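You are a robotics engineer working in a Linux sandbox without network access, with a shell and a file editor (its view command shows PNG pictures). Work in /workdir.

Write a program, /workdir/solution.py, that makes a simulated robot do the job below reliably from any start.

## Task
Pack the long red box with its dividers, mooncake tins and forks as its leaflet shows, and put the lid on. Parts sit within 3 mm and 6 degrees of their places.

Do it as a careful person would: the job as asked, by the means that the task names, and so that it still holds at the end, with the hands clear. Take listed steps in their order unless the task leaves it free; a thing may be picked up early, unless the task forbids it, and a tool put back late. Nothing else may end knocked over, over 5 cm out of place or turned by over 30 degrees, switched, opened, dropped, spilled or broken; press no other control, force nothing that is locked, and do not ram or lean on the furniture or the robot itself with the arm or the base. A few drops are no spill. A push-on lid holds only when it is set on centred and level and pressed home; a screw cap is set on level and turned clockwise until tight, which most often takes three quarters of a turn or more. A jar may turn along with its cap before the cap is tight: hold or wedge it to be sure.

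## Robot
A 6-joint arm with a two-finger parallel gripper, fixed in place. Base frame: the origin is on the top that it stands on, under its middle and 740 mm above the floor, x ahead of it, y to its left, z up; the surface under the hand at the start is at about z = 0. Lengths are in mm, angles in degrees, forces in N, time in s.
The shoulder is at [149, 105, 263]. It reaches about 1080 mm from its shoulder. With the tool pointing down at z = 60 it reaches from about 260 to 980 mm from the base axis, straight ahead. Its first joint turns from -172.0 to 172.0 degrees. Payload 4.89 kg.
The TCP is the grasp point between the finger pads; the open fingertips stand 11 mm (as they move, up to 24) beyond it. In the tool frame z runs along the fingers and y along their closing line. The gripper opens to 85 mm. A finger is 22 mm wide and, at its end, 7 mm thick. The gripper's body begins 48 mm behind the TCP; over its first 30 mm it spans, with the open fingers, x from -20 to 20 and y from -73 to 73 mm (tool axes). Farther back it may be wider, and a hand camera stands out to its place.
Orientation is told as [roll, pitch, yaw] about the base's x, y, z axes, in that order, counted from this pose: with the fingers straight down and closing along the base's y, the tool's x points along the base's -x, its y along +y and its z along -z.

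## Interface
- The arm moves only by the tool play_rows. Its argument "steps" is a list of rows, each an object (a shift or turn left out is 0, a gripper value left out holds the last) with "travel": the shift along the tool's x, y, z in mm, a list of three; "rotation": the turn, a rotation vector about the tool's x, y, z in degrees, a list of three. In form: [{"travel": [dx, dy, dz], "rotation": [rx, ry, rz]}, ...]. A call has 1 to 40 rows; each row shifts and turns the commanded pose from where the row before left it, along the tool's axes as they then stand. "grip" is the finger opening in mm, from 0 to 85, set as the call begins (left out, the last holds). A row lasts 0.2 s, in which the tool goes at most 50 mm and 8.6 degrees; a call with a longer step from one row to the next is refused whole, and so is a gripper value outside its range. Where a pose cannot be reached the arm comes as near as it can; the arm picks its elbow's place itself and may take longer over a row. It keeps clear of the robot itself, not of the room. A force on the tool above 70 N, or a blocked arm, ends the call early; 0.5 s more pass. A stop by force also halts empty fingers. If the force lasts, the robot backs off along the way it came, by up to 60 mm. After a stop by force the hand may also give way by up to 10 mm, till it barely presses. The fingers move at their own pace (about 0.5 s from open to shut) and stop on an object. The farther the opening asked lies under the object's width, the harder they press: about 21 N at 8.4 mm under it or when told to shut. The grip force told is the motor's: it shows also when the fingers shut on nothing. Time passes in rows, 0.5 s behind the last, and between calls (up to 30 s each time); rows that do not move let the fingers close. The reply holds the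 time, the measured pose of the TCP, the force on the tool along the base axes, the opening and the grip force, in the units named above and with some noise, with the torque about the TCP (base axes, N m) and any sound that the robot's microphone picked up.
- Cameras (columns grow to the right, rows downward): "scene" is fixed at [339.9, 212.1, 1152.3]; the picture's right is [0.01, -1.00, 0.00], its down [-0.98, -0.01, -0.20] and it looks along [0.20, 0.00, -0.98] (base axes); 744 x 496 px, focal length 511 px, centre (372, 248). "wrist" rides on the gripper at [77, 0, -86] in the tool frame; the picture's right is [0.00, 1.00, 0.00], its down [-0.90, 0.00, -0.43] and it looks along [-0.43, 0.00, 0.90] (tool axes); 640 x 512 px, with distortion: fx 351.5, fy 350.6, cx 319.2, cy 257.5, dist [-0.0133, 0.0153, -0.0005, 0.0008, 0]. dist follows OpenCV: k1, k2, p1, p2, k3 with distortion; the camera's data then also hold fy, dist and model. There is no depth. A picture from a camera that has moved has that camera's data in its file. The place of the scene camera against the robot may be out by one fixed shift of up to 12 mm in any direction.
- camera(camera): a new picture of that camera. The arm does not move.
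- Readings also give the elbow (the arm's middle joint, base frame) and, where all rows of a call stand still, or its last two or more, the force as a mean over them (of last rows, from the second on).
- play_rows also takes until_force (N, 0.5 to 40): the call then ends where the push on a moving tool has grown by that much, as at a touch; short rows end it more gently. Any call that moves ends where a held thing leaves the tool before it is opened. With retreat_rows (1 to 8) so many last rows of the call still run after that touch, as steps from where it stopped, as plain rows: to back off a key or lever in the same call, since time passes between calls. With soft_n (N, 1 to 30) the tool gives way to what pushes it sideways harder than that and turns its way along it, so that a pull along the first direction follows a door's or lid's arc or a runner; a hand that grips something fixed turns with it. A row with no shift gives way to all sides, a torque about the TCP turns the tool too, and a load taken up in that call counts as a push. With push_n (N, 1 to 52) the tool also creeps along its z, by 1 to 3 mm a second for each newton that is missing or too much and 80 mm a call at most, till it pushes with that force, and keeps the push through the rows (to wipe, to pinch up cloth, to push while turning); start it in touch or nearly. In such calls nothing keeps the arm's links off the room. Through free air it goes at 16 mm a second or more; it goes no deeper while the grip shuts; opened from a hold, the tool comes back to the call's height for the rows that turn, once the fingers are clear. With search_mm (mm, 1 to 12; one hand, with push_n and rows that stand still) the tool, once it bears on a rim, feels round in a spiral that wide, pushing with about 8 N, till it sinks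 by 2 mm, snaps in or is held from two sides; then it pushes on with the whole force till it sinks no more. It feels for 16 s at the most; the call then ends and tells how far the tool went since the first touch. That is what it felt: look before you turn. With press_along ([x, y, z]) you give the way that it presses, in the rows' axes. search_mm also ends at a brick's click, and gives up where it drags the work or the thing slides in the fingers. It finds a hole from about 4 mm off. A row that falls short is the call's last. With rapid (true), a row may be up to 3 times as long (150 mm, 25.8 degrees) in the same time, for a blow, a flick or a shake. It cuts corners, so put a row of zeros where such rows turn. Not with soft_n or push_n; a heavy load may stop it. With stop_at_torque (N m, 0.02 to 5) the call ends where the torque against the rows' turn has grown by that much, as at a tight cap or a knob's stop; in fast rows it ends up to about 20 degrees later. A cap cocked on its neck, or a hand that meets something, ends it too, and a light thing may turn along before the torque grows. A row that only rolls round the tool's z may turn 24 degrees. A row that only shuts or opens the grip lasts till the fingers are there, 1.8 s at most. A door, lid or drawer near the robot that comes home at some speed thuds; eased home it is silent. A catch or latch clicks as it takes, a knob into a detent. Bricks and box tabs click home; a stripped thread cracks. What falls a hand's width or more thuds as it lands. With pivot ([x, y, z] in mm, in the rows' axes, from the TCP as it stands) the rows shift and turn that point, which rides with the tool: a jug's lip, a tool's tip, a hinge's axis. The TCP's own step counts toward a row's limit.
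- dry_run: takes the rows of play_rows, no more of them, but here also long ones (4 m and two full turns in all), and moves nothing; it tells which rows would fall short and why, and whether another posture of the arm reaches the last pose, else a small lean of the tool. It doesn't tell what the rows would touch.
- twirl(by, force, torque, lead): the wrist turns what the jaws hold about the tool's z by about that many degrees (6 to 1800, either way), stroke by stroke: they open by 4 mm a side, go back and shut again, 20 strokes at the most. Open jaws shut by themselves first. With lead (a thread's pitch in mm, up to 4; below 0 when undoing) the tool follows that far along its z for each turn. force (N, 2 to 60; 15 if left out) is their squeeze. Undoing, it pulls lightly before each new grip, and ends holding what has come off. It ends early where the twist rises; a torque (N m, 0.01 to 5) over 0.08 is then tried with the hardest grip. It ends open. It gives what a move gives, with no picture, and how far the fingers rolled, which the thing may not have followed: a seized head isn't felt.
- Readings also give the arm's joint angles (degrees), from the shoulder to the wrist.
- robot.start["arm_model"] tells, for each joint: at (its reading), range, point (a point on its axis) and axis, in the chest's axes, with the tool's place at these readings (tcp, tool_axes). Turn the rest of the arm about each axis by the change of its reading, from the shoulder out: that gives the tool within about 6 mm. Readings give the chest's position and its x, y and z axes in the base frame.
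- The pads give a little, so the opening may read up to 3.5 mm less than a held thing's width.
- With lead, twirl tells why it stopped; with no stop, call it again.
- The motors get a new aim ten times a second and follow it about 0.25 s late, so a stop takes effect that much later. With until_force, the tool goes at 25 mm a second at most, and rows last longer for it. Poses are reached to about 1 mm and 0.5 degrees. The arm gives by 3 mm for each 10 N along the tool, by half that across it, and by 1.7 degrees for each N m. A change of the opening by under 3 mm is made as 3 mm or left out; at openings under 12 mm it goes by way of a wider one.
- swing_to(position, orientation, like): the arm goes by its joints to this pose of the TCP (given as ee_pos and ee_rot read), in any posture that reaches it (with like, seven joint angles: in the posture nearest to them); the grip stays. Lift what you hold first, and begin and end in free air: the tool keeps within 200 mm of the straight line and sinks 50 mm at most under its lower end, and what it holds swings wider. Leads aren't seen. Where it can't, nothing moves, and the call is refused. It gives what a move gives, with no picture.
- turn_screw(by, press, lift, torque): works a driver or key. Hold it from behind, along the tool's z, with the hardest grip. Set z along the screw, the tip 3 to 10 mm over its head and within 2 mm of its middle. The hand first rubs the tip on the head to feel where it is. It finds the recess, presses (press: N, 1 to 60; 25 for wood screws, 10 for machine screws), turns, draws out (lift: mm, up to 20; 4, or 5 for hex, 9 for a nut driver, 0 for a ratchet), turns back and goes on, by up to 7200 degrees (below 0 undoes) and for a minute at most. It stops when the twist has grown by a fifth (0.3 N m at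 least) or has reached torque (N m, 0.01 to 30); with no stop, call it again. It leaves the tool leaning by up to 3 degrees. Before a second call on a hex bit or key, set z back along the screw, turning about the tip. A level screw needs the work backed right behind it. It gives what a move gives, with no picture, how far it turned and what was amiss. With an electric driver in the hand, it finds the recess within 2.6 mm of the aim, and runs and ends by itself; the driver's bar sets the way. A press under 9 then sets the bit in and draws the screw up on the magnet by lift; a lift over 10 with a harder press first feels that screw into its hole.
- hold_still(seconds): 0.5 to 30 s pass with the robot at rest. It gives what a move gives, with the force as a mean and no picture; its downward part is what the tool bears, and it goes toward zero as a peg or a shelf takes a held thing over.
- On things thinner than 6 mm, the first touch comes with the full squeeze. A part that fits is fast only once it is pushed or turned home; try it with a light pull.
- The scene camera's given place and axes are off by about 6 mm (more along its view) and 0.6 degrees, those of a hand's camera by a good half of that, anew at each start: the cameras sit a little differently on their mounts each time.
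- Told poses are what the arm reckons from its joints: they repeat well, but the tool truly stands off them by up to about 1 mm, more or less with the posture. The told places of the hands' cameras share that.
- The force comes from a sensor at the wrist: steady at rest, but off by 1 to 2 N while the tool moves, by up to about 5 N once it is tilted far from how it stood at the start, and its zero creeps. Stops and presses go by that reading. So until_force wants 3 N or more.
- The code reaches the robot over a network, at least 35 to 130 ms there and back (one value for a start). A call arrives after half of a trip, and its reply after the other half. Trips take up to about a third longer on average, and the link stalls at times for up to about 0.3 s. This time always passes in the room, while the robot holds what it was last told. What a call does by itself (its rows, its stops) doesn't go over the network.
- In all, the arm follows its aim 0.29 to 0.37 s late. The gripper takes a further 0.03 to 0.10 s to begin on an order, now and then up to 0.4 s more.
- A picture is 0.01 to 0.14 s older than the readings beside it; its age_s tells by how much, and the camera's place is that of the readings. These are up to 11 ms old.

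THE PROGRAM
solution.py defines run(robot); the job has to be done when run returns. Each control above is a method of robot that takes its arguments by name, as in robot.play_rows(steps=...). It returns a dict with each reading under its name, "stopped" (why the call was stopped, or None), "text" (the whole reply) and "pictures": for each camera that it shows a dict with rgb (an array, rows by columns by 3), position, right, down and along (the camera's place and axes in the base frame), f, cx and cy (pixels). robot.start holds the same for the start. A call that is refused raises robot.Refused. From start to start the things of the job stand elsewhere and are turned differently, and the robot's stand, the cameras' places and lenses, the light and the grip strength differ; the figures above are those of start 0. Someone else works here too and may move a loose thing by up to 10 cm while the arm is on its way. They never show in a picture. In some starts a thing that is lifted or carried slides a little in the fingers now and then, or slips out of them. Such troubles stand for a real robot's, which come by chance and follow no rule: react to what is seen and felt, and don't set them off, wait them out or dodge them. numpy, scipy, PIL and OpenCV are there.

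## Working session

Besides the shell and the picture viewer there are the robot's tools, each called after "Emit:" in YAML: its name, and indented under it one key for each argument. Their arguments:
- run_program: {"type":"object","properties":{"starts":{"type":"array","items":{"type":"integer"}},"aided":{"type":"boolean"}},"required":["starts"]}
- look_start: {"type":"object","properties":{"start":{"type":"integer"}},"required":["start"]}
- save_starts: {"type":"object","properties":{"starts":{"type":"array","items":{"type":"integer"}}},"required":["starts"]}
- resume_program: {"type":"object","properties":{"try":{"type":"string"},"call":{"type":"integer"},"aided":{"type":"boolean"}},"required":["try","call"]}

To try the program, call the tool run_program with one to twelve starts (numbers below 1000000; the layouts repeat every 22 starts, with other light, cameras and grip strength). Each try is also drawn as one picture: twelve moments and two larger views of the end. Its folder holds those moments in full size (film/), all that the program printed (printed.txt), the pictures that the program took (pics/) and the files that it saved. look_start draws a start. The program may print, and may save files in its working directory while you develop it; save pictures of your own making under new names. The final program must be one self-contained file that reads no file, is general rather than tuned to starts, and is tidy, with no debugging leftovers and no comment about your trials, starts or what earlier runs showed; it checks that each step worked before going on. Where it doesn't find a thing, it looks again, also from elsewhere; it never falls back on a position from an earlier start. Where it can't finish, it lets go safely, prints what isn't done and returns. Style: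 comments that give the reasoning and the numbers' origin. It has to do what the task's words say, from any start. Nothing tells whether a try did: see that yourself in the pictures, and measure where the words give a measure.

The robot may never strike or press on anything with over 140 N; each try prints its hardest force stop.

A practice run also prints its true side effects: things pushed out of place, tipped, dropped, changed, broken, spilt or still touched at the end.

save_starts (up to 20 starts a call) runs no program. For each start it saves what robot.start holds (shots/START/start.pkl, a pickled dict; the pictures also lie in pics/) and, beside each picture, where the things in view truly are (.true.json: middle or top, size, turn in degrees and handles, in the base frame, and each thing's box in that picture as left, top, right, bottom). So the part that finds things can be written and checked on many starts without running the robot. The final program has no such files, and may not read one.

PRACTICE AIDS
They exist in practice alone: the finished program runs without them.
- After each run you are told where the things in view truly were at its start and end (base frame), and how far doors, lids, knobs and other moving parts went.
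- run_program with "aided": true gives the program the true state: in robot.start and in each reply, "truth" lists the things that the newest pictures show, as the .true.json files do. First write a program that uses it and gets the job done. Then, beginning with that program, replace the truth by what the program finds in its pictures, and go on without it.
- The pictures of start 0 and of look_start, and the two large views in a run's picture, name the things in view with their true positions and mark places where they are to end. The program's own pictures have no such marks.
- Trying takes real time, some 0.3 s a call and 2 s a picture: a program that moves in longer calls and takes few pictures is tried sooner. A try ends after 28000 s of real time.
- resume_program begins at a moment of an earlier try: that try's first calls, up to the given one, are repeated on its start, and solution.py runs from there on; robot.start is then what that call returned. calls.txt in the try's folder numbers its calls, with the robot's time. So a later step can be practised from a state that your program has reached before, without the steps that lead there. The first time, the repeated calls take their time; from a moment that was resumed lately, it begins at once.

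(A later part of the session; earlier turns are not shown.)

```bash
cd /workdir/dev; cat p3_bench.py
```

```text
# --------------------------------------------------------------------------
# What is where
# --------------------------------------------------------------------------

class Thing:
    def __init__(self, kind, frame):
        self.kind, self.frame = kind, frame
        self.in_hand = None         # its frame in the tool's, while it is held
        self.grip = None            # how it is held
        self.origin = frame         # where it last stood
        self.has_fallen = False     # it may lie any way up, and on anything
        self.attempts = 0           # how often its cycle has been begun
        self.miss = None            # how far from its place it was last measured, in mm and degrees
        self.tried = []             # the holds that have been used on it
        self.dragged = []           # and the shifts

    @property
    def position(self):
        return self.frame[:3, 3]

    @property
    def middle(self):
        return apply(self.frame, self.kind.size * (0, 0, 0.5))

    def corners(self):
        return apply(self.frame, self.kind.corners())

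    def edges(self):
        """Points along its upper and lower outline."""
        corners = self.corners()
        return corners if self.kind.is_round else np.vstack(np.linspace(corners, np.roll(corners, 2, 0), 9))

    def solids(self):
        if self.kind is BOX:
            walls = ([(x, 0, 3, 134) for x in (-144.7, PARTITION, 144.7)]
                     + [(0, y, 292, 3) for y in (-65.7, 65.7)])
            # The floor is taken a little low, so that it doesn't hide the foot of what stands on it.
            return ([Solid(self.frame @ pose(x, y), (*size, 34)) for x, y, *size in walls]
                    + [Solid(self.frame, (302, 145, FLOOR - 2))])
        knob = [Solid(self.frame, (28, 28, 64), True)] if self.kind is LID else []
        return [self.kind.solid(self.frame)] + knob


class Cloud:
    """Whatever else stands on the table (leaflets, posts, its raised edge), as points."""

    def __init__(self, points):
        self.tree = cKDTree(points)

    def distance(self, points):
        # The points are good to about 3 mm; far ones don't matter.
        return np.minimum(self.tree.query(points, distance_upper_bound=120)[0], 120) - 3


class Bench:
    """Keeps track of the things, and looks for them."""

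    # How many there are of each kind that is searched for; the dividers come with their holder.
    WANTED = {LID: 1, BOX: 1, HOLDER: 1, CARTON: 1, RED: 2, GOLD: 2, GREEN: 2, BLUE: 2}

    def __init__(self, robot):
        self.robot, self.arm = robot, Arm(robot)
        self.things, self.sightings, self.held = [], [], None
        # Things whose place is no longer known, and places where a thing turned out not to be.
        self.lost, self.mirages = [], []
        self.points = np.zeros((0, 3))
        self.bumps = []             # tool poses at which the arm has met something unseen
        self.mount = np.eye(4)
        self.camera = inv(self.arm.tool) @ View(robot.start['pictures']['wrist']).told
        self.start = self.arm.tool
        self.middle = self.guess_middle(View(robot.start['pictures']['scene']))
        # Until the table has been surveyed, only the air from the starting height up counts as free.
        self.unknown = [Solid(pose(), (4000, 4000, self.start[2, 3] - 30))]

    def guess_middle(self, scene):
        """Where the work lies, roughly.

        The scene camera aims to within some 80 mm of a point 60 mm above it.  That says little of
        its distance if the camera looks in flat, so the hand, which starts some 300 mm off, counts too.
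        """
        across = scene.camera[:3, :2].T / 80
        return np.append(np.linalg.lstsq(np.vstack([across[:, :2], np.eye(2) / 300]),
                                         np.append(across @ (scene.eye - (0, 0, 60)), self.start[:2, 3] / 300),
                                         rcond=None)[0], 0)

    def all(self, kind):
        return [thing for thing in self.things if thing.kind is kind and thing not in self.lost]

    @property
    def box(self):
        return next(thing for thing in self.things if thing.kind is BOX)

    def solids(self, without=()):
        return ([solid for thing in self.things if thing is not self.held and thing not in without
                 for solid in thing.solids()] + self.unknown + [Cloud(self.points)])

    def screens(self, subject):
        """What may hide part of a thing's outline."""
        return [solid for thing in self.things
                if thing is not subject and norm(thing.position - subject.position) < 300
                for solid in thing.solids()]

    def load(self):
        """Points of the thing in the hand, in the tool frame."""
        return self.held and Thing(self.held.kind, self.held.in_hand).edges()

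    def travel(self, goal):
        self.arm.travel(goal, self.solids(), self.load())

    def beyond(self, points):
        """How far points lie outside the ground that the robot and the things found enclose."""
        ground = np.vstack([self.middle, self.start[:3, 3], self.arm.kin.origin, (0, 100, 0)]
                           + [thing.corners() for thing in self.things])
        sides = ConvexHull(ground[:, :2]).equations
        return (points[..., :2] @ sides[:, :2].T + sides[:, 2]).max(-1)

    def strain(self, tools):
        """How awkward each tool pose is, on a scale where a degree of lean counts 1.

        A wall may stand right behind the table, so the hand should stay over the work.
        """
        q = np.nan_to_num(self.arm.kin.joints(tools))
        now = np.nan_to_num(self.arm.kin.joints(self.arm.tool[None]))[0]
        bulk = hand_spheres(85)[-8:]
        centres = bulk[:, :3] @ tools[:, :2, :3].transpose(0, 2, 1) + tools[:, None, :2, 3]
        beyond = (self.beyond(centres) + bulk[:, 3]).max(1)
        return (np.degrees(np.arccos(np.clip(-tools[:, 2, 2], -1, 1)))
                + 0.02 * np.abs(q[:, 5] - now[5]) + 0.5 * np.maximum(np.abs(q[:, 2] - 86) - 64, 0)
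                + 0.5 * np.maximum(beyond - 50, 0) + 0.5 * np.maximum(15 - self.arm.kin.mast_room(q), 0)
                + sum(50 * are_alike(tools, bump, 100) for bump in self.bumps))

    # ----- looking

    def look(self, past_load=True):
        """A wrist picture with the hand masked, and the thing in it too unless that is the subject."""
        view = View(self.robot.camera(camera='wrist')['pictures']['wrist'], self.mount)
        view.hide_hand(self.arm.tool, self.arm.opening)
        if self.held is not None:
            self.held.frame = self.arm.tool @ self.held.in_hand
            if past_load:
                view.hide(self.held.corners())
        return view

    def look_at(self, points, distance, avoid=(), yaw=None, sides=()):
        """Takes the wrist camera to where it sees the points, and not from the places to avoid.

        yaw is a turn of the hand to keep near, and sides are directions to look from.
        """
        target = points.mean(0)
        # The fingers hide the picture's lower corners, so the aim lies 11 degrees above its middle.
        aim = apply(self.camera, distance * np.array([0, -0.19, 0.98]))
        turns = np.array(list(itertools.product(np.arange(0, 360, 15.0), range(-45, 46, 15))))
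        tools = np.array([pose(*target, *turn) @ DOWN @ pose(*-aim) for turn in turns])
        cameras = tools @ self.camera
        seen = (points - cameras[:, None, :3, 3]) @ cameras[:, :3, :3]
        across, down = np.abs(seen[..., 0]) / seen[..., 2], seen[..., 1] / seen[..., 2]
        hidden = (across > 0.85) | (np.abs(down) > 0.68) | ((down > 0.12) & (across > 0.33))
        sight = (cameras[:, :3, 3] - target) / distance
        room = clearance(self.arm.kin, tools, 85, self.solids(), self.load())
        cost = (0.6 * self.strain(tools) + 0.4 * np.degrees(np.arccos(sight[:, 2].clip(-1, 1)))
                + 60 * hidden.mean(1) + np.maximum(40 - room, 0))
        if yaw is not None:
            cost += 0.3 * np.abs(wrap(turns[:, 0] - yaw))
        if sides:
            cost += 2 * np.degrees(np.arccos(np.inner(sight, sides).max(1).clip(-1, 1)))
        for eye in avoid:
            # Glare is gone some 25 degrees away.
            cost += 120 * np.maximum(0.45 - norm(sight - (eye - target) / norm(eye - target), axis=1), 0)
        for best in np.argsort(cost)[:6]:
            if room[best] > 15 and self.arm.route(tools[best], self.solids(), self.load()) is not None:
                self.travel(tools[best])
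                if self.held is None and self.arm.opening < 80:
                    self.arm.grip(85)
                return self.look()
        raise Trouble('there is no place to look from')

    def seated(self, kind, frame):
        """The frame on the level at which such a thing stands there."""
        levels = [SEATS[other.kind].get(kind, 0) for other in self.things
                  if other.kind in SEATS and other.kind.covers(apply(inv(other.frame), frame[:3, 3]))]
        return pose(*frame[:2, 3], max(levels, default=0), yaw_of(frame))

    def is_taken(self, kind, frame, thing=None):
        """Whether another thing of that kind is known there; the lid can pass for the box."""
        return any(other is not thing and other.kind.covers(apply(inv(other.frame), frame[:3, 3]), 5)
                   for other in self.all(kind) + self.all(LID) * (kind is BOX) if other is not self.held)

    def detect(self, view, centre):
        """Enters the things that a view shows and that are still missing."""
        for kind in self.missing():
            for likeness, frame in kind.spot(view, (*centre[:2], 0), 420, 3):
                frame, quality = kind.measure(view, self.seated(kind, frame))
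                if (quality < kind.GOOD or kind not in self.missing() or self.is_taken(kind, frame)
                        or any(false is kind and norm(place - frame[:3, 3]) < 30 for false, place in self.mirages)
                        or kind is HOLDER and likeness < 0.42
                        or kind is BOX and max(partition_shown(view, frame @ pose(yaw=turn))
                                               for turn in (0, 180)) < 12):
                    continue
                self.enter(kind, self.seated(kind, frame), view)

    def enter(self, kind, frame, view):
        for thing in self.lost:
            if thing.kind is kind:
                self.lost.remove(thing)
                self.moved(thing, frame)
                return
        self.things.append(Thing(kind, frame))
        self.sightings.append((self.things[-1], view))
        if kind is HOLDER:
            self.things += [Thing(divider, frame @ slot) for divider, slot in HOLDER.slots]

    def missing(self):
        return [kind for kind, count in self.WANTED.items() if len(self.all(kind)) < count]

    def triple(self, target, distance, avoid):
        """Three views round a corner, as stereo needs them; fewer where there is no room."""
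        views = [self.look_at(target + np.pad(rectangle(130, 130)[:4], ((0, 0), (0, 1))), distance, avoid)]
        here = self.arm.tool
        # Steps of 45 mm across the line of sight; of each two, the one with more room is taken.
        for axis in self.camera[:3, :2].T:
            steps = np.array([here @ pose(*axis * side) for side in (-45, 45)])
            room = np.minimum(clearance(self.arm.kin, steps, 85, self.solids()), 40)
            step = steps[(room - self.strain(steps)).argmax()]
            if self.arm.route(step, self.solids(), self.load()) is not None:
                self.travel(step)
                views.append(self.look())
        return views

    def overview(self, target, distance=520, avoid=()):
        """Looks for the missing things and for all that stands tall; returns where it looked from."""
        views = self.triple(target, distance, avoid)
        for view in views[::2]:
            self.detect(view, target)
        if len(views) == 3:
            self.add_points(stereo(views))
        return views[0].eye

    def add_points(self, points):
        """Keeps the points above the table that have company and aren't the robot's own."""
        points = points[(points[:, 2] > 30) & (points[:, 2] < self.start[2, 3])]
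        points = points[np.min([solid.distance(points) for solid in FIXED_SOLIDS[1:]], 0) > 25]
        company = cKDTree(points).query_ball_point(points, 7, return_length=True)
        cells = np.round(points[company >= 10] / 4)
        self.points = np.unique(np.vstack([self.points, 4 * cells]), axis=0)
        self.drop_points()

    def drop_points(self):
        """Drops specks, and the job's own things, which are kept track of one by one.

        Stereo puts points on an outline up to 30 mm too high.
        """
        for thing in self.things:
            ghost = Solid(thing.frame, thing.kind.size + (0, 0, 30), thing.kind.is_round)
            self.points = self.points[ghost.distance(self.points) > 14]
        self.points = np.vstack([self.points[:0]] + [group for group in clumps(self.points, 9) if len(group) >= 15])

    def verify_points(self, avoid):
        """Stereo now and then mismatches a pattern, so a lone speck over the work has to show twice."""
        kept, again = [self.points[:0]], []
        for group in clumps(self.points, 9):
            middle = group.mean(0)
            # Beside the work, only what is high can be in the hand's way.
            if len(group) < 60 and self.beyond(middle) < (150 if middle[2] > 120 else 0):
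                if not any(norm(place - middle) < 150 for place, _ in again):
                    with contextlib.suppress(Trouble):
                        views = self.triple(middle, 400, avoid)
                        again += [(middle, cKDTree(stereo(views)))] if len(views) == 3 else []
                shown = [np.mean(tree.query(group)[0] < 12) for place, tree in again if norm(place - middle) < 150]
                if shown and max(shown) < 0.3:
                    continue
            kept.append(group)
        self.points = np.vstack(kept)

    def hints(self):
        """Where the scene camera suggests that the missing things are, then places all round."""
        scene = View(self.robot.camera(camera='scene')['pictures']['scene'])
        hits = [(likeness, frame[:3, 3]) for kind in self.missing()
                for likeness, frame in kind.spot(scene, self.middle, 700, self.WANTED[kind])
                if likeness > 0.45 and not any(norm(thing.position - frame[:3, 3]) < 50
                                               for thing in self.all(kind))]
        return ([place for _, place in sorted(hits, key=lambda hit: -hit[0])]
                + [thing.position for thing in self.all(HOLDER)]
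                + [apply(pose(*self.middle, turn), (330, 0, 0)) for turn in (0, 180, 60, 240, 120, 300)])

    def search(self, visited):
        """Takes overviews until nothing is missing; a place is looked at from two sides at most."""
        for most in (1, 2):
            while self.missing():
                for place in self.hints():
                    earlier = [eye for there, eye in visited if norm(there - place) < 120]
                    if len(earlier) < most:
                        break
                else:
                    break
                try:
                    visited.append((place, self.overview(place, avoid=earlier)))
                except Trouble:
                    visited.append((place, place + (0, 0, 1)))
            if self.missing():
                self.mirages = []
        if self.missing():
            raise Trouble('not found: ' + ', '.join(map(str, self.missing())))

    def survey(self):
        """Finds all things and obstacles, and calibrates the wrist camera on the box."""
        visited = [(self.middle, self.overview(self.middle))]
        self.search(visited)
        # Obstacles matter wherever the hand will work.
        for thing in self.things:
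            if min(norm(place - thing.position) for place, _ in visited) > 230:
                visited.append((thing.position, self.overview(thing.position)))
        # The leaflet's top is out of such views, so the nearest tall thing gets one of its own.
        tall = self.points[self.points[:, 2] > 120]
        if len(tall):
            near = norm(tall - self.middle, axis=1)
            self.overview(np.append(tall[near < near.min() + 200, :2].mean(0), 150), 480)
        self.unknown = []
        self.drop_points()
        self.verify_points([eye for _, eye in visited])
        self.calibrate()
        for thing, view in self.sightings:
            view.camera = view.told @ self.mount
            if thing is not self.box:
                self.recognise(thing, view)

    def calibrate(self):
        box = self.box
        for _ in range(3):
            self.locate(box)
            yaw = yaw_of(box.frame)
            views = [self.look_at(apply(box.frame, BOX.corners() * 0.5 + (x, 0, 10)), distance, yaw=yaw + turn)
                     for x, distance, turn in ((-50, 220, 90), (50, 220, 90), (0, 300, 180),
                                               (50, 200, 270), (-50, 280, 270), (0, 190, 0))]
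            self.mount, frame, quality = calibrate(views, box.frame)
            if quality > Plain.GOOD:
                box.frame = max((frame, frame @ pose(yaw=180)),
                                key=lambda turned: sum(partition_shown(view, turned) for view in views))
                return
            self.mount = np.eye(4)
        raise Trouble('the views of the box do not agree')

    # ----- following the things

    def moved(self, thing, frame):
        """Enters a thing's new frame; what stands in it has gone along."""
        # These are measured by their outline, which is the same both ways round.
        if thing.kind in (BOX, LONG, SHORT) and abs(yaw_of(inv(thing.frame) @ frame)) > 90:
            frame = frame @ pose(yaw=180)
        # A divider in its slot shows where the holder is, which is never seen from as close.
        slot = SEATS[HOLDER][LONG]
        if isinstance(thing.kind, Divider) and max(abs(thing.position[2] - slot), abs(frame[2, 3] - slot)) < 0.1:
            holder = self.all(HOLDER)[0]
            thing, frame = holder, frame @ inv(thing.frame) @ holder.frame
        for other in self.things:
            inside = thing.kind.covers(apply(inv(thing.frame), other.position)) and other.position[2] > 3
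            if thing.kind in (BOX, HOLDER) and inside and other not in (thing, self.held):
                other.frame = frame @ inv(thing.frame) @ other.frame
        thing.frame = frame

    def confirm(self, thing, view, spread=(4, 4, FIXED, FIXED, FIXED, 2)):
        """Measures a thing that should be where it was; tells whether it is."""
        frame, quality, error = fit(thing.kind, [view], thing.frame, spread, (7, 4, 3, 2, 2),
                                    self.screens(thing))
        # A divider's slot fixes it lengthwise; the box has to show an end.
        if (quality < Kind.STILL_THERE or gap(thing.frame, frame)[0] > 5
                or thing.kind is BOX and error[0] > 0.6):
            return False
        self.moved(thing, frame)
        return True

    def recognise(self, thing, view):
        """Measures a thing at or near its last place; someone may have moved it by up to 100 mm."""
        kind, old = thing.kind, self.seated(thing.kind, thing.frame)
        if isinstance(kind, Plain) and self.confirm(thing, view):
            return True

        def guesses():
            yield old
            yield from (frame for _, frame in kind.spot(view, old[:3, 3], 140, 3))

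        for guess in guesses():
            frame, quality = kind.measure(view, self.seated(kind, guess))
            if quality > kind.GOOD and not self.is_taken(kind, frame, thing):
                self.moved(thing, self.seated(kind, frame))
                return True
        return False

    def close_look(self, thing):
        """Looks at a thing from close by; failing that, from other sides and from farther off."""
        distance = 150 + 0.4 * thing.kind.size[0]
        # Only a slanting view shows whether a divider is right down in the box.
        is_in_box = isinstance(thing.kind, Divider) and thing.position[2] > FLOOR - 0.5
        sides, eyes = [(thing.frame @ pose(roll=roll))[:3, 2] for roll in (-20, 20) if is_in_box], []
        for farther in (0, 60, 150, 220):
            view = self.look_at(thing.corners(), distance + farther, eyes, sides=sides)
            if self.recognise(thing, view):
                return view
            eyes.append(view.eye)
        return None

    def look_round(self, thing, place):
        """Measures a fallen part near the place, from above and from four sides; tells whether it is there."""
        kind, views = thing.kind, []
        # It may stand higher than anything else does.
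        self.unknown = [Solid(pose(*place[:2]), (300, 300, 90), True)]
        points = apply(pose(*place[:2], 20), np.pad(rectangle(50, 50)[:4], ((0, 0), (0, 1))))
        for tilt, bearing in ((0, 0), (40, 0), (40, 90), (40, 180), (40, 270)):
            with contextlib.suppress(Trouble):
                views.append(self.look_at(points, 330 - 2 * tilt + 0.4 * kind.size[0],
                                          sides=[pose(yaw=bearing, pitch=tilt)[:3, 2]]))
        self.unknown = []
        if len(views) < 3:
            return False
        others = [other for other in self.things if other is not thing and norm(other.position - place) < 450]
        # The fall may have shifted what it hit.
        for other in others:
            if other.kind in (BOX, LID) and kind is not LID and other.kind.solid(other.frame).distance(place) < 90:
                any(self.recognise(other, view) for view in views[:2])
        for frame in kind.afloat(views, place) if isinstance(kind, Printed) else ():
            if not any(other.kind is kind and gap(other.frame, frame)[0] < 20 for other in others):
                thing.frame = frame
                return True
        frame, quality = FALLEN[kind].find([view.balance() for view in views], place, thing.frame, others)
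        if quality < Fallen.GOOD:
            return False
        # A tin's turn is read later, so its x is laid uppermost; the rest are taken to point as they did.
        turn = (np.degrees(np.arctan2(frame[2, 1], frame[2, 0])) if kind.is_round
                else 180 * (frame[:3, 0] @ thing.frame[:3, 0] < 0))
        frame, middle = frame @ pose(yaw=turn), pose(z=kind.size[2] / 2)
        # So narrow a face shows its roll only to 10 degrees; what is that nearly flat lies flat.
        if isinstance(kind, Divider) and abs(frame[2, 2]) < 0.2:
            frame = frame @ middle @ pose(roll=np.degrees(np.arctan(frame[2, 2] / frame[2, 1]))) @ inv(middle)
        thing.frame = frame
        return True

    def find_fallen(self, thing, places):
        """Looks for a fallen part round the places; tells whether it lies other than it should stand."""
        for place in places:
            if self.look_round(thing, place):
                # Views that are aimed at it measure it better.
                if norm((thing.middle - place)[:2]) > 90:
                    self.look_round(thing, thing.middle)
                seat = self.seated(thing.kind, thing.frame)
                thing.has_fallen = tilt_of(thing.frame) > 6 or abs(thing.position[2] - seat[2, 3]) > 4
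                if not thing.has_fallen:
                    thing.frame = seat
                return thing.has_fallen
        return False

    def is_back(self, thing):
        """Whether a fallen divider has dropped back into its slot, where its like hide it from the side."""
        back = Thing(thing.kind, thing.origin)
        view = self.look_at(back.corners(), 250)
        screens = [solid for other in self.all(HOLDER) + [self.box] for solid in other.solids()]
        frame, quality, _ = fit(back.kind, [view], back.frame, (1, 1, FIXED, FIXED, FIXED, 0.5), (4, 3, 2), screens)
        return quality > 0.7 and gap(frame, back.frame)[0] < 2

    def locate(self, thing):
        """Measures a thing and returns the view, or None if it has fallen and doesn't stand.

        If it isn't near its last place, the table is searched.
        """
        is_divider = isinstance(thing.kind, Divider)
        if thing.has_fallen and is_divider and tilt_of(thing.frame) == 0 and self.is_back(thing):
            thing.frame, thing.has_fallen = thing.origin, False
        if thing.has_fallen and self.find_fallen(thing, [thing.middle]):
            return None
        for _ in range(3):
            if thing not in self.lost:
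                # A divider that lies flat can pass for one that stands.
                view = None if thing.has_fallen and is_divider else self.close_look(thing)
                if view is not None:
                    thing.has_fallen = False
                    return view
                # A tin on its side can roll a long way.
                ring = np.array([apply(pose(*thing.middle, turn), (220, 0, 0)) for turn in range(0, 360, 60)])
                before = thing.frame
                places = ring[np.argsort(self.beyond(ring))] if thing.has_fallen else [thing.middle]
                if thing.kind in FALLEN and self.find_fallen(thing, places):
                    return None
                if thing.frame is not before:
                    continue
                if is_divider:
                    break
                self.lost.append(thing)
                self.mirages.append((thing.kind, thing.position))
            self.search([])
        raise Trouble(f'the {thing.kind} is not to be found')
```

```bash
cd /workdir/runs/043_start92; ls; cat printed.txt | cut -c1-220; head -3 calls.txt | cut -c1-300; grep -n -i -E 'stop|left the tool' calls.txt | cut -c1-260 | head -20
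```

```text
calls.txt
film
film.png
pics
printed.txt
solution.py
Trying again: a move ended early: stopped in row 7: the held thing left the tool; the commanded pose is now the measured one
Dividers: in place to 0.9 mm and 0.5 degrees.
Trying again: a move ended early: stopped in row 8: the held thing left the tool; the commanded pose is now the measured one
Trying again: the fork carton cannot be reached
Trying again: not found: fork carton
Trying again: not found: fork carton
Trying again: not found: fork carton
Trying again: not found: fork carton
Trying again: not found: fork carton
Trying again: not found: fork carton
Trying again: not found: fork carton
Trying again: not found: fork carton
Not done: the fork carton could not be put in its place. Still to pack: fork carton, lid.
1 2.6 s play_rows
2 2.6 s camera
3 4.2 s play_rows
```

```bash
cd /workdir/dev; cat p4_job.py
```

```text
# --------------------------------------------------------------------------
# Grips and places
# --------------------------------------------------------------------------

class Grip:
    """A way of taking a part, with all the holds (tool poses in the part's frame) that it allows."""

    LEANS = 0, 6, -6, 12, -12, 20, -20, 30, -30, 40, -40

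    def __init__(self, openings, tips, offsets=(0,), yaws=(0, 180), leans=LEANS, rolls=(0,),
                 bases=(np.eye(4),), twists=(0,)):
        """openings holds the part's width between the pads, and the openings asked to come, to hold and
        to let go.  The hand comes down the z of a base, till its tips are at that height.  offsets,
        yaws, leans and rolls are where along the part and how turned it may be; twists are how far
        the shutting fingers may turn the part about its lower edge."""
        self.width, self.wide, self.tight, self.loose = openings
        choices = list(itertools.product(bases, offsets, yaws, leans, rolls, twists))
        # The hand leans about its closing line, which lowers one corner of the 22 mm pads.
        # Rolled, it has to reach deeper for its upper finger to bear.
        self.holds = np.array([base @ pose(0, 0, tips + 11 * np.sin(np.radians(abs(lean))) - abs(roll) / 4, yaw)
                               @ pose(-offset, pitch=lean, roll=roll) @ DOWN @ pose(z=-fingertip(self.width))
                               for base, offset, yaw, lean, roll, _ in choices])
        self.aims = np.array([pose(y=-np.sign(twist), roll=twist) for *_, twist in choices]) @ self.holds
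        # Held off its middle, a part is apt to swing in the fingers; a roll or twist is the last resort.
        self.cost = np.array([0.15 * abs(offset) + 40 * bool(roll) + 2 * abs(twist)
                              for _, offset, _, _, roll, twist in choices])


# Tins and carton are held by the part that stands above the box's rim.  The carton cracks in a
# full grip, so it gets 2.5 mm of squeeze, about 7 N.
BESIDE_NOTCH = [*range(-45, -16, 4), *range(17, 46, 4)]
GRIPS = {**dict.fromkeys(TINS, Grip((51, 68, 41, 58), 30.5, yaws=range(0, 360, 5))),
         LONG: Grip((3, 15, 0, 13), 11, range(0, 101, 5)),
         SHORT: Grip((3, 15, 0, 13), 11, BESIDE_NOTCH),
         CARTON: Grip((24, 40, 21.5, 33), 25, range(-48, 49, 12), rolls=(0, 12, -12, 20, -20),
                      bases=(pose(), pose(z=4.5))),
         LID: Grip((28, 50, 15, 45), 45, yaws=(90, 270))}
# The carton's shallow holds are only for taking it out of its bay again.
GRIPS[CARTON].cost += np.repeat((0, 100), len(GRIPS[CARTON].cost) // 2)
# How far a part may sit off in the fingers.  A held divider is seen edge-on, which shows neither
# its height nor its slope.
IN_HAND = {**dict.fromkeys(TINS, (3, 3, 3, 4, 4, 4)),
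           **dict.fromkeys((LONG, SHORT), (3, 1, FIXED, FIXED, FIXED, 0.4)),
           CARTON: (3, 1, 3, FIXED, 4, 1), LID: (2, 2, 2, 3, 2, 3)}
# How far above its seat a part may be let go; the others have to be right down.
DROPS = {**dict.fromkeys(TINS, 2), CARTON: 7}

# A fallen tin is taken round its middle, as deep as there is room for, or else by its ends.
ROUND_TIN = Grip((51, 57, 41, 62), 0, yaws=(0,), leans=(0,), bases=[
    pose(z=21, yaw=yaw, pitch=pitch) @ pose(z=-depth)
    for yaw in range(0, 360, 20) for pitch in range(-165, 181, 15) for depth in (8, 2, -3)])
ROUND_TIN.cost += np.tile((0, 10, 30), len(ROUND_TIN.cost) // 3)
BY_ITS_ENDS = Grip((42, 48, 32, 54), 7, yaws=(90, 270), bases=[pose(z=21, yaw=yaw, pitch=90) for yaw in (-20, 0, 20)])
# A divider or carton that lies flat is taken by its long edges, with the fingertips right down.
BY_ITS_EDGES = {kind: Grip(openings, tips, offsets, leans=leans,
                           bases=[pose(z=kind.size[2] / 2, roll=roll) for roll in (-90, 90)])
                for kind, openings, tips, offsets, leans in (
                    (LONG, (26, 34, 17, 36), 0, range(-112, 113, 16), (0, 15, -15, 30, -30)),
                    (SHORT, (26, 34, 17, 36), 0, range(-60, 61, 12), (0, 15, -15, 30, -30)),
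                    (CARTON, (38, 46, 35.5, 50), -4, (-48, 48), Grip.LEANS))}
# Where there is room under a flat divider, the hand comes in aslant and lifts it into its usual hold.
# The shutting fingers push it out by up to 12 mm, so they start right down at its foot.
SCOOPS = {kind: Grip((3, 44, 0, 13), 1, offsets, leans=(0, 12, -12), twists=(-40, -30, -20, 20, 30, 40))
          for kind, offsets in ((LONG, range(-100, 101, 20)), (SHORT, (-45, -35, -20, 20, 35, 45)))}

# The leaflet's steps, with each part's place in the box's frame, whose +x end is the fork bay.
# The main bay's middle is at x = -16, and its cells are 64.5 by 66.2 mm apart.
COLUMNS = -16 + 64.5 * np.array([-1.5, -0.5, 0.5, 1.5])
DIVIDERS = [(LONG, pose(-16, 0, FLOOR))] + [(SHORT, pose(-16 + 64.5 * notch, 0, FLOOR, 90)) for notch in (-1, 0, 1)]
CONTENTS = [(tin, pose(COLUMNS[column], 33.1 * row, FLOOR)) for tin, column, row in (
    (GOLD, 2, 1), (GOLD, 1, -1), (RED, 3, 1), (RED, 0, -1),
    (BLUE, 0, 1), (BLUE, 3, -1), (GREEN, 1, 1), (GREEN, 2, -1))] + [(CARTON, pose(129, 0, FLOOR, 90))]
# Each stage hides the one before, which is therefore inspected once more as a whole.
STAGES = {'Dividers': DIVIDERS, 'Tins and carton': CONTENTS, 'Lid': [(LID, pose(z=12))]}


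def ways(kind, place):
    """A divider fits both ways round."""
    return [place, place @ pose(yaw=180)] if isinstance(kind, Divider) else [place]


def laid(kind, spot, roll):
    """The frame of a part that is rolled so far and rests on the spot, a level frame under its middle."""
    frame = spot @ pose(roll=roll) @ pose(z=-kind.size[2] / 2)
    return shifted(frame, z=spot[2, 3] - Thing(kind, frame).corners()[:, 2].min())


def backed(tools, distance, is_aslant):
    """The tool poses drawn back: straight up, or else along the fingers."""
    return tools @ pose(z=-distance) if is_aslant else shifted(tools, z=distance)


class Planner:
    """Chooses how a part is taken and where it goes next."""

    def __init__(self, bench):
        self.bench, self.kin = bench, bench.arm.kin

    def room(self, thing, tools, opening):
        """Clearance from the box or holder and their contents, and from everything else."""
        bench = self.bench
        exact = [other for other in bench.things if other is not thing
                 and (other.kind in (BOX, HOLDER) or other.position[2] > 3)]
        return [clearance(self.kin, tools, opening, solids) for solids in
                ([solid for other in exact for solid in other.solids()], bench.solids(exact + [thing]))]

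    def effort(self, thing, tools, opening, distances, is_aslant=False):
        """The cost of working at each tool pose and so far back from it; infinite where there is no room."""
        cost = np.full(len(tools), np.inf)
        # Within 15 degrees of level, the hand would lie on the table.
        steep = tools[:, 2, 2] < -0.26
        exact, rough = np.min([self.room(thing, backed(tools[steep], distance, is_aslant), opening)
                               for distance in distances], 0)
        cost[steep] = np.where((exact > 0.8) & (rough > 0), self.bench.strain(tools[steep])
                               + 2 * np.maximum(18 - rough, 0) + 2 * np.maximum(2.5 - exact, 0), np.inf)
        return cost

    def skew(self, kind, holds):
        """How far from straight down the camera sees a held divider's end, in degrees.

        A divider has 1.4 mm of end play.  Seen from straight above, its end shows
        where it is, however high it sits in the fingers.
        """
        cameras = holds @ self.bench.camera
        sight = kind.size * [0.5, 0, 1] * np.sign(holds[:, :3, 0] + [0, 0, 2]) - cameras[:, :3, 3]
        seen = np.einsum('ni,nij->nj', sight, cameras[:, :3, :3])
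        return np.where(seen[:, 1] > -0.66 * seen[:, 2],
                        np.degrees(np.arctan2(np.abs(sight[:, 0]), -sight[:, 2])), np.inf)

    def taking(self, thing, grip, frame):
        """The cost of each of the grip's holds, with the part lying at that frame."""
        cost = grip.cost + self.effort(thing, frame @ grip.aims, grip.wide, (0, 16, 32, 50), thing.has_fallen)
        if grip.width == 3:
            cost += self.skew(thing.kind, grip.holds)
        if grip is GRIPS[CARTON]:
            # The open fingers have room on both sides of its bay, but would shut on the walls.
            cost[self.room(thing, frame @ grip.aims, grip.width)[0] < 0.8] = np.inf
        # Whatever spoilt an earlier try, glare or something in the way, may spare another hold.
        return cost + sum(8 * are_alike(grip.holds, hold, 20) for hold in thing.tried)

    def choose(self, thing, grip, goals, is_for_box):
        """The cost and the number of the best hold, and the goal that it suits; None if none does."""
        if thing is self.bench.held:
            holds, cost = inv(thing.in_hand)[None], np.where([grip is thing.grip], 0, np.inf)
        else:
            holds, cost = grip.holds, self.taking(thing, grip, thing.frame)
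        if is_for_box:
            # A part may or may not turn flat against rolled pads, which is too uncertain for the box.
            cost[np.abs(holds[:, 2, 1]) > 0.13] = np.inf
        numbers = np.flatnonzero(cost < np.inf)
        goals = list(goals) if len(numbers) else []
        # The fingers may stop short in the box; on open ground, the touch is felt for.
        heights = DROPS.get(thing.kind, 0) if is_for_box else 2, 30, 60
        costs = np.array([cost[numbers] + self.effort(thing, goal @ holds[numbers], grip.loose, heights)
                          for goal in goals])
        if not np.any(costs < np.inf):
            return None
        goal, hold = np.unravel_index(costs.argmin(), costs.shape)
        return costs.min(), numbers[hold], goals[goal]

    def pick(self, things, places):
        """Which of some like parts takes the first of their places, so that all of them go in with ease."""
        def cost(thing, place):
            choice = self.choose(thing, *next(self.options(thing, place)))
            return 500 if choice is None else choice[0]

        return things[linear_sum_assignment([[cost(thing, place) for thing in things] for place in places])[1][0]]

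    def on_the_table(self, thing, roll=0):
        """Places on the open table between the things, in easy reach, for a change of grip."""
        bench, origin = self.bench, self.kin.origin
        x, y = np.meshgrid(*[np.arange(-450, 451, 20)] * 2)
        spots = bench.box.position * (1, 1, 0) + np.column_stack([x.ravel(), y.ravel(), np.zeros(x.size)])
        sides = ConvexHull(np.vstack([other.corners() for other in bench.things]
                                     + [other.origin[:3, 3] for other in bench.things])[:, :2]).equations
        spots = spots[(spots[:, :2] @ sides[:, :2].T + sides[:, 2]).max(1) < -25]
        room = np.min([solid.distance(spots + (0, 0, z)) for z in (5, 45, 90)
                       for solid in bench.solids([thing]) + FIXED_SOLIDS[1:]], 0)
        room[BOX.covers(apply(inv(bench.box.frame), spots))] = 0
        room -= thing.kind.size[0] / 2
        reach = norm(spots[:, :2] - origin[:2], axis=1)
        cost = (4 * np.maximum(55 - room, 0) + np.maximum(np.abs(reach - 570) - 200, 0)
                + 0.1 * norm(spots - thing.position, axis=1))
        for spot in spots[room > 15][np.argsort(cost[room > 15])[:12:4]]:
            yield from (laid(thing.kind, pose(*spot, yaw), roll) for yaw in range(0, 360, 45))
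        if thing.kind is LID:
            yield thing.origin

    def on_a_tin(self, thing, rolls):
        """Places on top of a tin with room round the part; there the hand can get under its end."""
        tins = [tin for tin in self.bench.things if tin.kind in TINS and not tin.has_fallen]
        solids = self.bench.solids([thing])
        for tin in sorted(tins, key=lambda tin: abs(self.kin.radius(tin.position) - 600))[:3]:
            for yaw, roll in itertools.product(range(0, 360, 30), rolls):
                frame = laid(thing.kind, pose(*tin.position + (0, 0, 42), yaw) @ pose(6), roll)
                points = Thing(thing.kind, shifted(frame, z=8)).edges()
                if min(solid.distance(points).min() for solid in solids) > 6:
                    yield frame

    def for_scooping(self, thing):
        """The places on a tin from which a flat divider is scooped up best."""
        frames = list(self.on_a_tin(thing, (-90, 90)))
        costs = np.array([self.taking(thing, SCOOPS[thing.kind], frame).min() for frame in frames])
        yield from (frames[number] for number in np.argsort(costs)[:16] if costs[number] < costs.min() + 25)

    def options(self, thing, place):
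        """Grips with the goals that they can serve and whether those lie in the box, the most direct first."""
        kind = thing.kind
        in_box = [self.bench.box.frame @ way for way in ways(kind, place)]
        if isinstance(kind, Divider):
            yield GRIPS[kind], in_box, True
            if thing.has_fallen:
                yield SCOOPS[kind], in_box, True
                yield BY_ITS_EDGES[kind], self.for_scooping(thing), False
            return
        # The print of a fallen part is read once it stands on the table again.
        if not thing.has_fallen:
            yield GRIPS[kind], in_box, True
        yield ROUND_TIN if thing.has_fallen and kind.is_round else GRIPS[kind], self.on_the_table(thing), False
        if thing.has_fallen and kind.is_round:
            yield from ((grip, self.on_the_table(thing, 90), False) for grip in (ROUND_TIN, BY_ITS_ENDS))
        if thing.has_fallen and kind is CARTON:
            # Let go within 32 degrees of upright, the carton settles on its base.
            yield BY_ITS_EDGES[kind], self.on_a_tin(thing, (-20, 20)), False

    def plan(self, thing, place):
        """The grip, the hold's number, the goal and whether that is in the box; None if nothing suits."""
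        for grip, goals, is_for_box in self.options(thing, place):
            choice = self.choose(thing, grip, goals, is_for_box)
            if choice is not None:
                return grip, *choice[1:], is_for_box
        return None

    def stroke(self, thing, starts, shift):
        """Of the places for the shut fingertips, the tool pose with most room along the shift, or None."""
        tools = np.array([pose(*start, yaw) @ pose(z=11 * np.sin(np.radians(abs(lean))), pitch=lean) @ DOWN
                          @ pose(z=-fingertip(0)) for start, yaw in starts for lean in (0, 15, -15, 30, -30)])
        cost = np.max([self.effort(thing, shifted(tools, *share * shift), 0, (2, 30)) for share in (0, 0.5, 1)], 0)
        return tools[cost.argmin()] if cost.min() < np.inf else None

    def ways_out(self, thing):
        """Level shifts that are free for a fallen part, first those that let a grip get at it soonest."""
        grip = ROUND_TIN if thing.kind.is_round else BY_ITS_EDGES.get(thing.kind, GRIPS[thing.kind])
< truncated lines 246-365 >
...N_HAND[thing.kind], (16, 12, 8, 5, 3, 2, 2), pivot=pad)
                                     for slide in slides), key=lambda found: found[1])
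        if quality < Kind.STILL_THERE or error[0] > 1:
            return None
        thing.frame, thing.in_hand = frame, inv(self.arm.tool) @ frame
        view.hide(thing.corners())
        return view

    def hover(self, thing, place, aside=0, turn=0):
        """Takes the held thing over its place, or as far as can be to the camera's side of it."""
        bench = self.bench
        # From higher up, the box's ends show beside the lid.
        tool = shifted(bench.box.frame @ place @ pose(yaw=turn) @ inv(thing.in_hand),
                       z=85 if thing.kind is LID else 62)
        tools = np.array([shifted(tool, *share * aside * tool[:2, 0]) for share in (1, 0.7, 0.4, 0)])
        room = clearance(self.arm.kin, tools, self.arm.opening, bench.solids(), bench.load())
        bench.travel(tools[np.minimum(room, Arm.MARGIN + 2).argmax()])

    def line_up(self, thing, place):
        """Measures the held thing and the box from over the place; returns the tool pose that seats it."""
        bench, is_divider = self.bench, isinstance(thing.kind, Divider)
        # A divider's end shows best against the box's dark floor, and the lid has to leave part
        # of the box in sight.  A turn takes the glare off a print.
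        for turn in (0, 30, -30):
            self.hover(thing, place, -33 * (is_divider or thing.kind is LID), turn)
            view = self.in_hand(thing)
            if view is not None:
                break
        else:
            if is_divider:
                self.level(thing)
            else:
                self.put_aside(thing)
            raise Trouble(f'the {thing.kind} does not show in the hand')
        if is_divider:
            self.hover(thing, place, 40)
            view = bench.look()
        if not bench.confirm(bench.box, view):
            self.find_box(thing)
            self.hover(thing, place)
        return bench.box.frame @ place @ inv(thing.in_hand)

    def put_aside(self, thing):
        """Sets the held thing down on the open table, or else where it came from."""
        choice = self.planner.choose(thing, thing.grip, self.planner.on_the_table(thing), False)
        self.set_down(thing, thing.origin if choice is None else choice[2])

    def find_box(self, thing):
        """Takes a better look at the box with a thing in the hand; only the lid is too big for that."""
        box, before = self.bench.box, self.bench.box.frame
        if thing.kind is LID:
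            self.set_down(thing, thing.origin)
        self.bench.locate(box)
        if thing.kind is LID or gap(before, box.frame)[0] > 3:
            raise Trouble('the box was not where it had been')

    def level(self, thing):
        """Stands a held divider on two of the box's walls and takes it anew, level and at a known height."""
        bench, arm = self.bench, self.arm
        pad = apply(inv(thing.in_hand), (0, 0, fingertip(3)))
        # The long one spans the box at a slant; a short one spans a corner, with the pads in between.
        if thing.kind is LONG:
            rests = [pose(z=34, yaw=yaw) @ pose(x) for yaw in (45, 135, 225, 315) for x in (0, -20, 20)]
        else:
            rests = [pose(118 * end, 39 * side, 34, turn - 45 * end * side) @ pose(-np.clip(pad[0], -20, 20))
                     for end in (-1, 1) for side in (-1, 1) for turn in (0, 180)]
        rests = bench.box.frame @ np.array(rests)
        tools = shifted(rests @ inv(thing.in_hand), z=12 - pad[2])
        cost = self.planner.effort(thing, tools, thing.grip.loose, (0, 40))
        if cost.min() == np.inf:
            return
        rest, target = rests[cost.argmin()], tools[cost.argmin()]
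        bench.travel(shifted(target, z=45))
        # It takes some 12 N to swing it level in the pads; the walls are hard, so this goes slowly.
        if arm.feel(shifted(target, z=-14), 1.5, 13):
            raise Trouble(f'the {thing.kind} did not come to rest on the box')
        arm.grip(thing.grip.loose)
        arm.feel(target, 3)
        arm.grip(thing.grip.tight)
        thing.in_hand = inv(arm.tool) @ rest
        if arm.opening < 1.5:
            raise Trouble(f'the {thing.kind} fell off the box')
        arm.move(shifted(arm.tool, z=20), 8)

    def thread(self, thing, target):
        """Gets a divider's ends inside the box's walls; returns the tool pose that seats it from there.

        It has only 1 mm of end play.  So one end dips in first, 3 mm short of its wall, and
        slides up against that; the other end, 12 mm higher, is then sure to clear its own.
        """
        arm, length, rim = self.arm, thing.kind.size[0], BOX.size[2] - FLOOR
        # The end that is farther from the pads leads, as that one may have sagged.
        side = -np.sign(apply(inv(thing.in_hand), (0, 0, 15))[0])
        end = pose(side * length / 2, 0, 5)

        def dipped(along, depth, rise):
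            return (target @ thing.in_hand @ pose(side * along, 0, rim - depth) @ end
                    @ pose(pitch=side * np.degrees(rise / length)) @ inv(thing.in_hand @ end))

        steps = np.array([dipped(-3, -10, 12), dipped(-3, 5, 12), dipped(1, 5, 12), dipped(1, 5, 0)])
        if np.isnan(arm.kin.joints(steps)).any():
            return target
        arm.settle(steps[0])
        if arm.feel(steps[1], 2):
            arm.move(steps[2], 2)
            arm.feel(steps[3], 2)
        return dipped(0.5, rim, 0)

    def put(self, thing, place):
        """Sets the held thing in its place in the box and lets go."""
        bench, arm = self.bench, self.arm
        target = self.line_up(thing, place)
        # Where the fingers would meet the box first, they stop short and the part drops home.
        steps = np.array([shifted(target, z=height) for height in range(20)])
        short = (self.planner.room(thing, steps, thing.grip.loose)[0] > 1).argmax()
        arm.move(shifted(target, z=55), 25)
        if isinstance(thing.kind, Divider):
            target = self.thread(thing, target)
        else:
            arm.settle(shifted(target, z=34))
        # What has to be right down is felt onto its seat.  A tin would shift under that push.
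        arm.feel(shifted(target, z=short or (-0.5 if thing.kind in DROPS else -4)), 2)
        if arm.tool[2, 3] - target[2, 3] - short > 2.5:
            arm.move(shifted(target, z=62), 8)
            if isinstance(thing.kind, Divider):
                self.level(thing)
            elif self.is_shaken:
                # It sits askew in the fingers, or a divider has been turned; both need an empty hand.
                self.put_aside(thing)
            self.is_shaken |= not isinstance(thing.kind, Divider)
            raise Trouble(f'the {thing.kind} caught on something')
        if thing.kind is LID:
            # The arm gives by 3 mm for each 10 N, so this presses the lid home.
            arm.feel(shifted(target, z=-10), 2, 15)
            arm.move(target)
        thing.has_fallen = False
        self.let_go(thing, bench.box.frame @ place)

    def square(self, thing, turn):
        """Turns a short divider back about its notch, with the shut fingers in a cell that it has swung into."""
        arm, right = self.arm, thing.frame @ pose(yaw=-turn)
        # The fingers start in the cell's middle, and bear 11 mm from theirs.
        for end in (-1, 1):
            side = end * np.sign(turn)
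            starts = [(apply(right, (44 * end, 32 * side, 18)), yaw_of(right) + yaw) for yaw in (0, 180)]
            shift = -21 * side * right[:3, 1]
            tool = self.planner.stroke(thing, starts, shift)
            if tool is not None:
                arm.grip(0)
                self.bench.travel(shifted(tool, z=45))
                if arm.feel(tool, 3):
                    arm.feel(shifted(tool, *shift), 2)
                    arm.move(shifted(arm.tool, *-shift / 4), 5)
                    thing.frame = right
                arm.move(shifted(arm.tool, z=45), 8)
                return

    def recover(self):
        """Gets the hand clear after a step that failed."""
        bench, arm = self.bench, self.arm
        thing, stop = bench.held, str(arm.reply['stopped'])
        if 'blocked' in stop or 'passed its limit' in stop or 'out of reach' in arm.reply['text']:
            bench.bumps.append(arm.tool)
        if thing is not None and ('left the tool' in stop or arm.opening < max(thing.grip.width - 4, 1.5)):
            # The arm stops some 70 mm past where the part slipped out.
            frame = arm.tool @ thing.in_hand
            back = (thing.origin - frame)[:2, 3]
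            thing.frame = pose(*frame[:2, 3] + back * min(0.5, 70 / (norm(back) + 1)), 0, yaw_of(frame))
            bench.held, thing.has_fallen, self.is_shaken = None, True, True
        if bench.held is None:
            arm.grip(min(arm.opening + 10, 85))
            if abs(arm.tool[2, 1]) > 0.4:
                arm.play(line(arm.tool, backed(arm.tool, 40, True), 8))
        arm.play(line(arm.tool, shifted(arm.tool, z=np.clip(130 - arm.tool[2, 3], 0, 60)), 8))

    # ----- the steps

    def error(self, thing, place):
        """How far a thing's middle is from its place in the box, in mm and degrees.

        The long divider counts by its ends, which have to stand between the box's ribs.
        """
        spots = [pose(x, 0, thing.kind.size[2] / 2) for x in ((-127, 127) if thing.kind is LONG else (0,))]
        return min((max(gap(thing.frame @ spot, self.bench.box.frame @ way @ spot) for spot in spots)
                    for way in ways(thing.kind, place)), key=lambda error: error[1])

    def is_placed(self, thing, place, view):
        bench = self.bench
        if view is None or self.error(thing, place)[0] > 20:
            return False
        bench.confirm(bench.box, view)
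        # A divider was felt to reach the floor, but its foot may have slid sideways.
        spread = (0.5, 3, FIXED, 6, FIXED, 2) if isinstance(thing.kind, Divider) else RESTING
        if thing.kind is CARTON:
            spread = 10, 10, 5, FIXED, 5, 10
        frame, quality, _ = fit(thing.kind, [view], thing.frame, spread, (5, 3, 2, 2), bench.screens(thing))
        thing.miss = distance, angle = self.error(Thing(thing.kind, frame), place)
        # 3 mm and 6 degrees are allowed.  Room is left for the measurement's error, less of it once
        # two more goes haven't helped.
        share = 0.73 if thing.attempts < 4 else 0.93
        return quality > thing.kind.GOOD and distance < 3 * share and angle < 6 * share

    def inspect_dividers(self):
        """Only their notches hold the short dividers, so a part that falls on one can turn it."""
        bench, self.is_shaken = self.bench, False
        shorts = [(thing, place) for thing, place in self.done if thing.kind is SHORT]
        for _ in range(3 if shorts else 0):
            view, is_square = bench.locate(bench.box), True
            for thing, place in shorts:
                right = bench.box.frame @ place
                frame, quality, _ = max((fit(SHORT, [view], right @ pose(yaw=turn), (0.5, 1, FIXED, 2, FIXED, 4),
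                                             (7, 4, 3, 2), bench.screens(thing)) for turn in range(-28, 29, 4)),
                                        key=lambda found: found[1])
                turn = yaw_of(inv(right) @ frame)
                if quality > Plain.GOOD and abs(turn) > 3.5:
                    thing.frame, is_square = frame, False
                    self.square(thing, turn)
            if is_square:
                return

    def pack(self, thing, place):
        """Brings a part to its place; returns the view that shows it there."""
        bench = self.bench
        for _ in range(self.TRIES):
            thing.attempts += 1
            try:
                if bench.held is None:
                    view = bench.locate(thing)
                    if self.is_shaken and not thing.has_fallen:
                        self.inspect_dividers()
                    if self.is_placed(thing, place, view):
                        return view
                plan = self.planner.plan(thing, place)
                if plan is None and thing.has_fallen and bench.held is None:
                    self.drag(thing)
                    continue
                if plan is None:
                    raise Trouble(f'no grip suits the {thing.kind}')
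                grip, number, goal, is_for_box = plan
                if bench.held is None:
                    self.take(thing, grip, number)
                if is_for_box:
                    self.put(thing, inv(bench.box.frame) @ goal)
                else:
                    self.set_down(thing, goal)
            except self.faults as trouble:
                print(f'Trying again: {trouble}')
                self.recover()
        raise Trouble(f'the {thing.kind} could not be put in its place')

    def survey(self):
        for _ in range(3):
            try:
                return self.bench.survey()
            except self.faults as trouble:
                print(f'Trying again: {trouble}')
                self.recover()
        raise Trouble('the table could not be surveyed')

    def run(self):
        bench = self.bench
        self.survey()
        for name, stage in STAGES.items():
            for number, (kind, place) in enumerate(stage):
                thing = self.planner.pick([thing for thing in bench.all(kind) if thing not in dict(self.done)],
                                          [later for like, later in stage[number:] if like is kind])
                view = self.pack(thing, place)
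                self.done.append((thing, place))
            # A later part may have shifted an earlier one.
            for thing, place in self.done[-len(stage):-1]:
                if not self.is_placed(thing, place, view):
                    view = self.pack(thing, place)
            distance, angle = np.max([thing.miss for thing, _ in self.done[-len(stage):]], 0)
            print(f'{name}: in place to {distance:.1f} mm and {angle:.1f} degrees.')

    def give_up(self):
        """Sets down what is still held, right below the hand if need be, and lifts the hand clear."""
        bench, arm = self.bench, self.arm
        if bench.held is not None:
            try:
                self.put_aside(bench.held)
            except self.faults:
                with contextlib.suppress(Trouble):
                    arm.feel(shifted(arm.tool, z=-arm.tool[2, 3]), 3)
                bench.held = None
        self.recover()


def run(robot):
    packer = Packer(robot)
    try:
        packer.run()
        print('The box is packed and its lid is on.')
    except packer.faults as trouble:
        packer.give_up()
        left = [kind for stage in STAGES.values() for kind, _ in stage][len(packer.done):]
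        print(f"Not done: {trouble}. Still to pack: {', '.join(map(str, left))}.")
```

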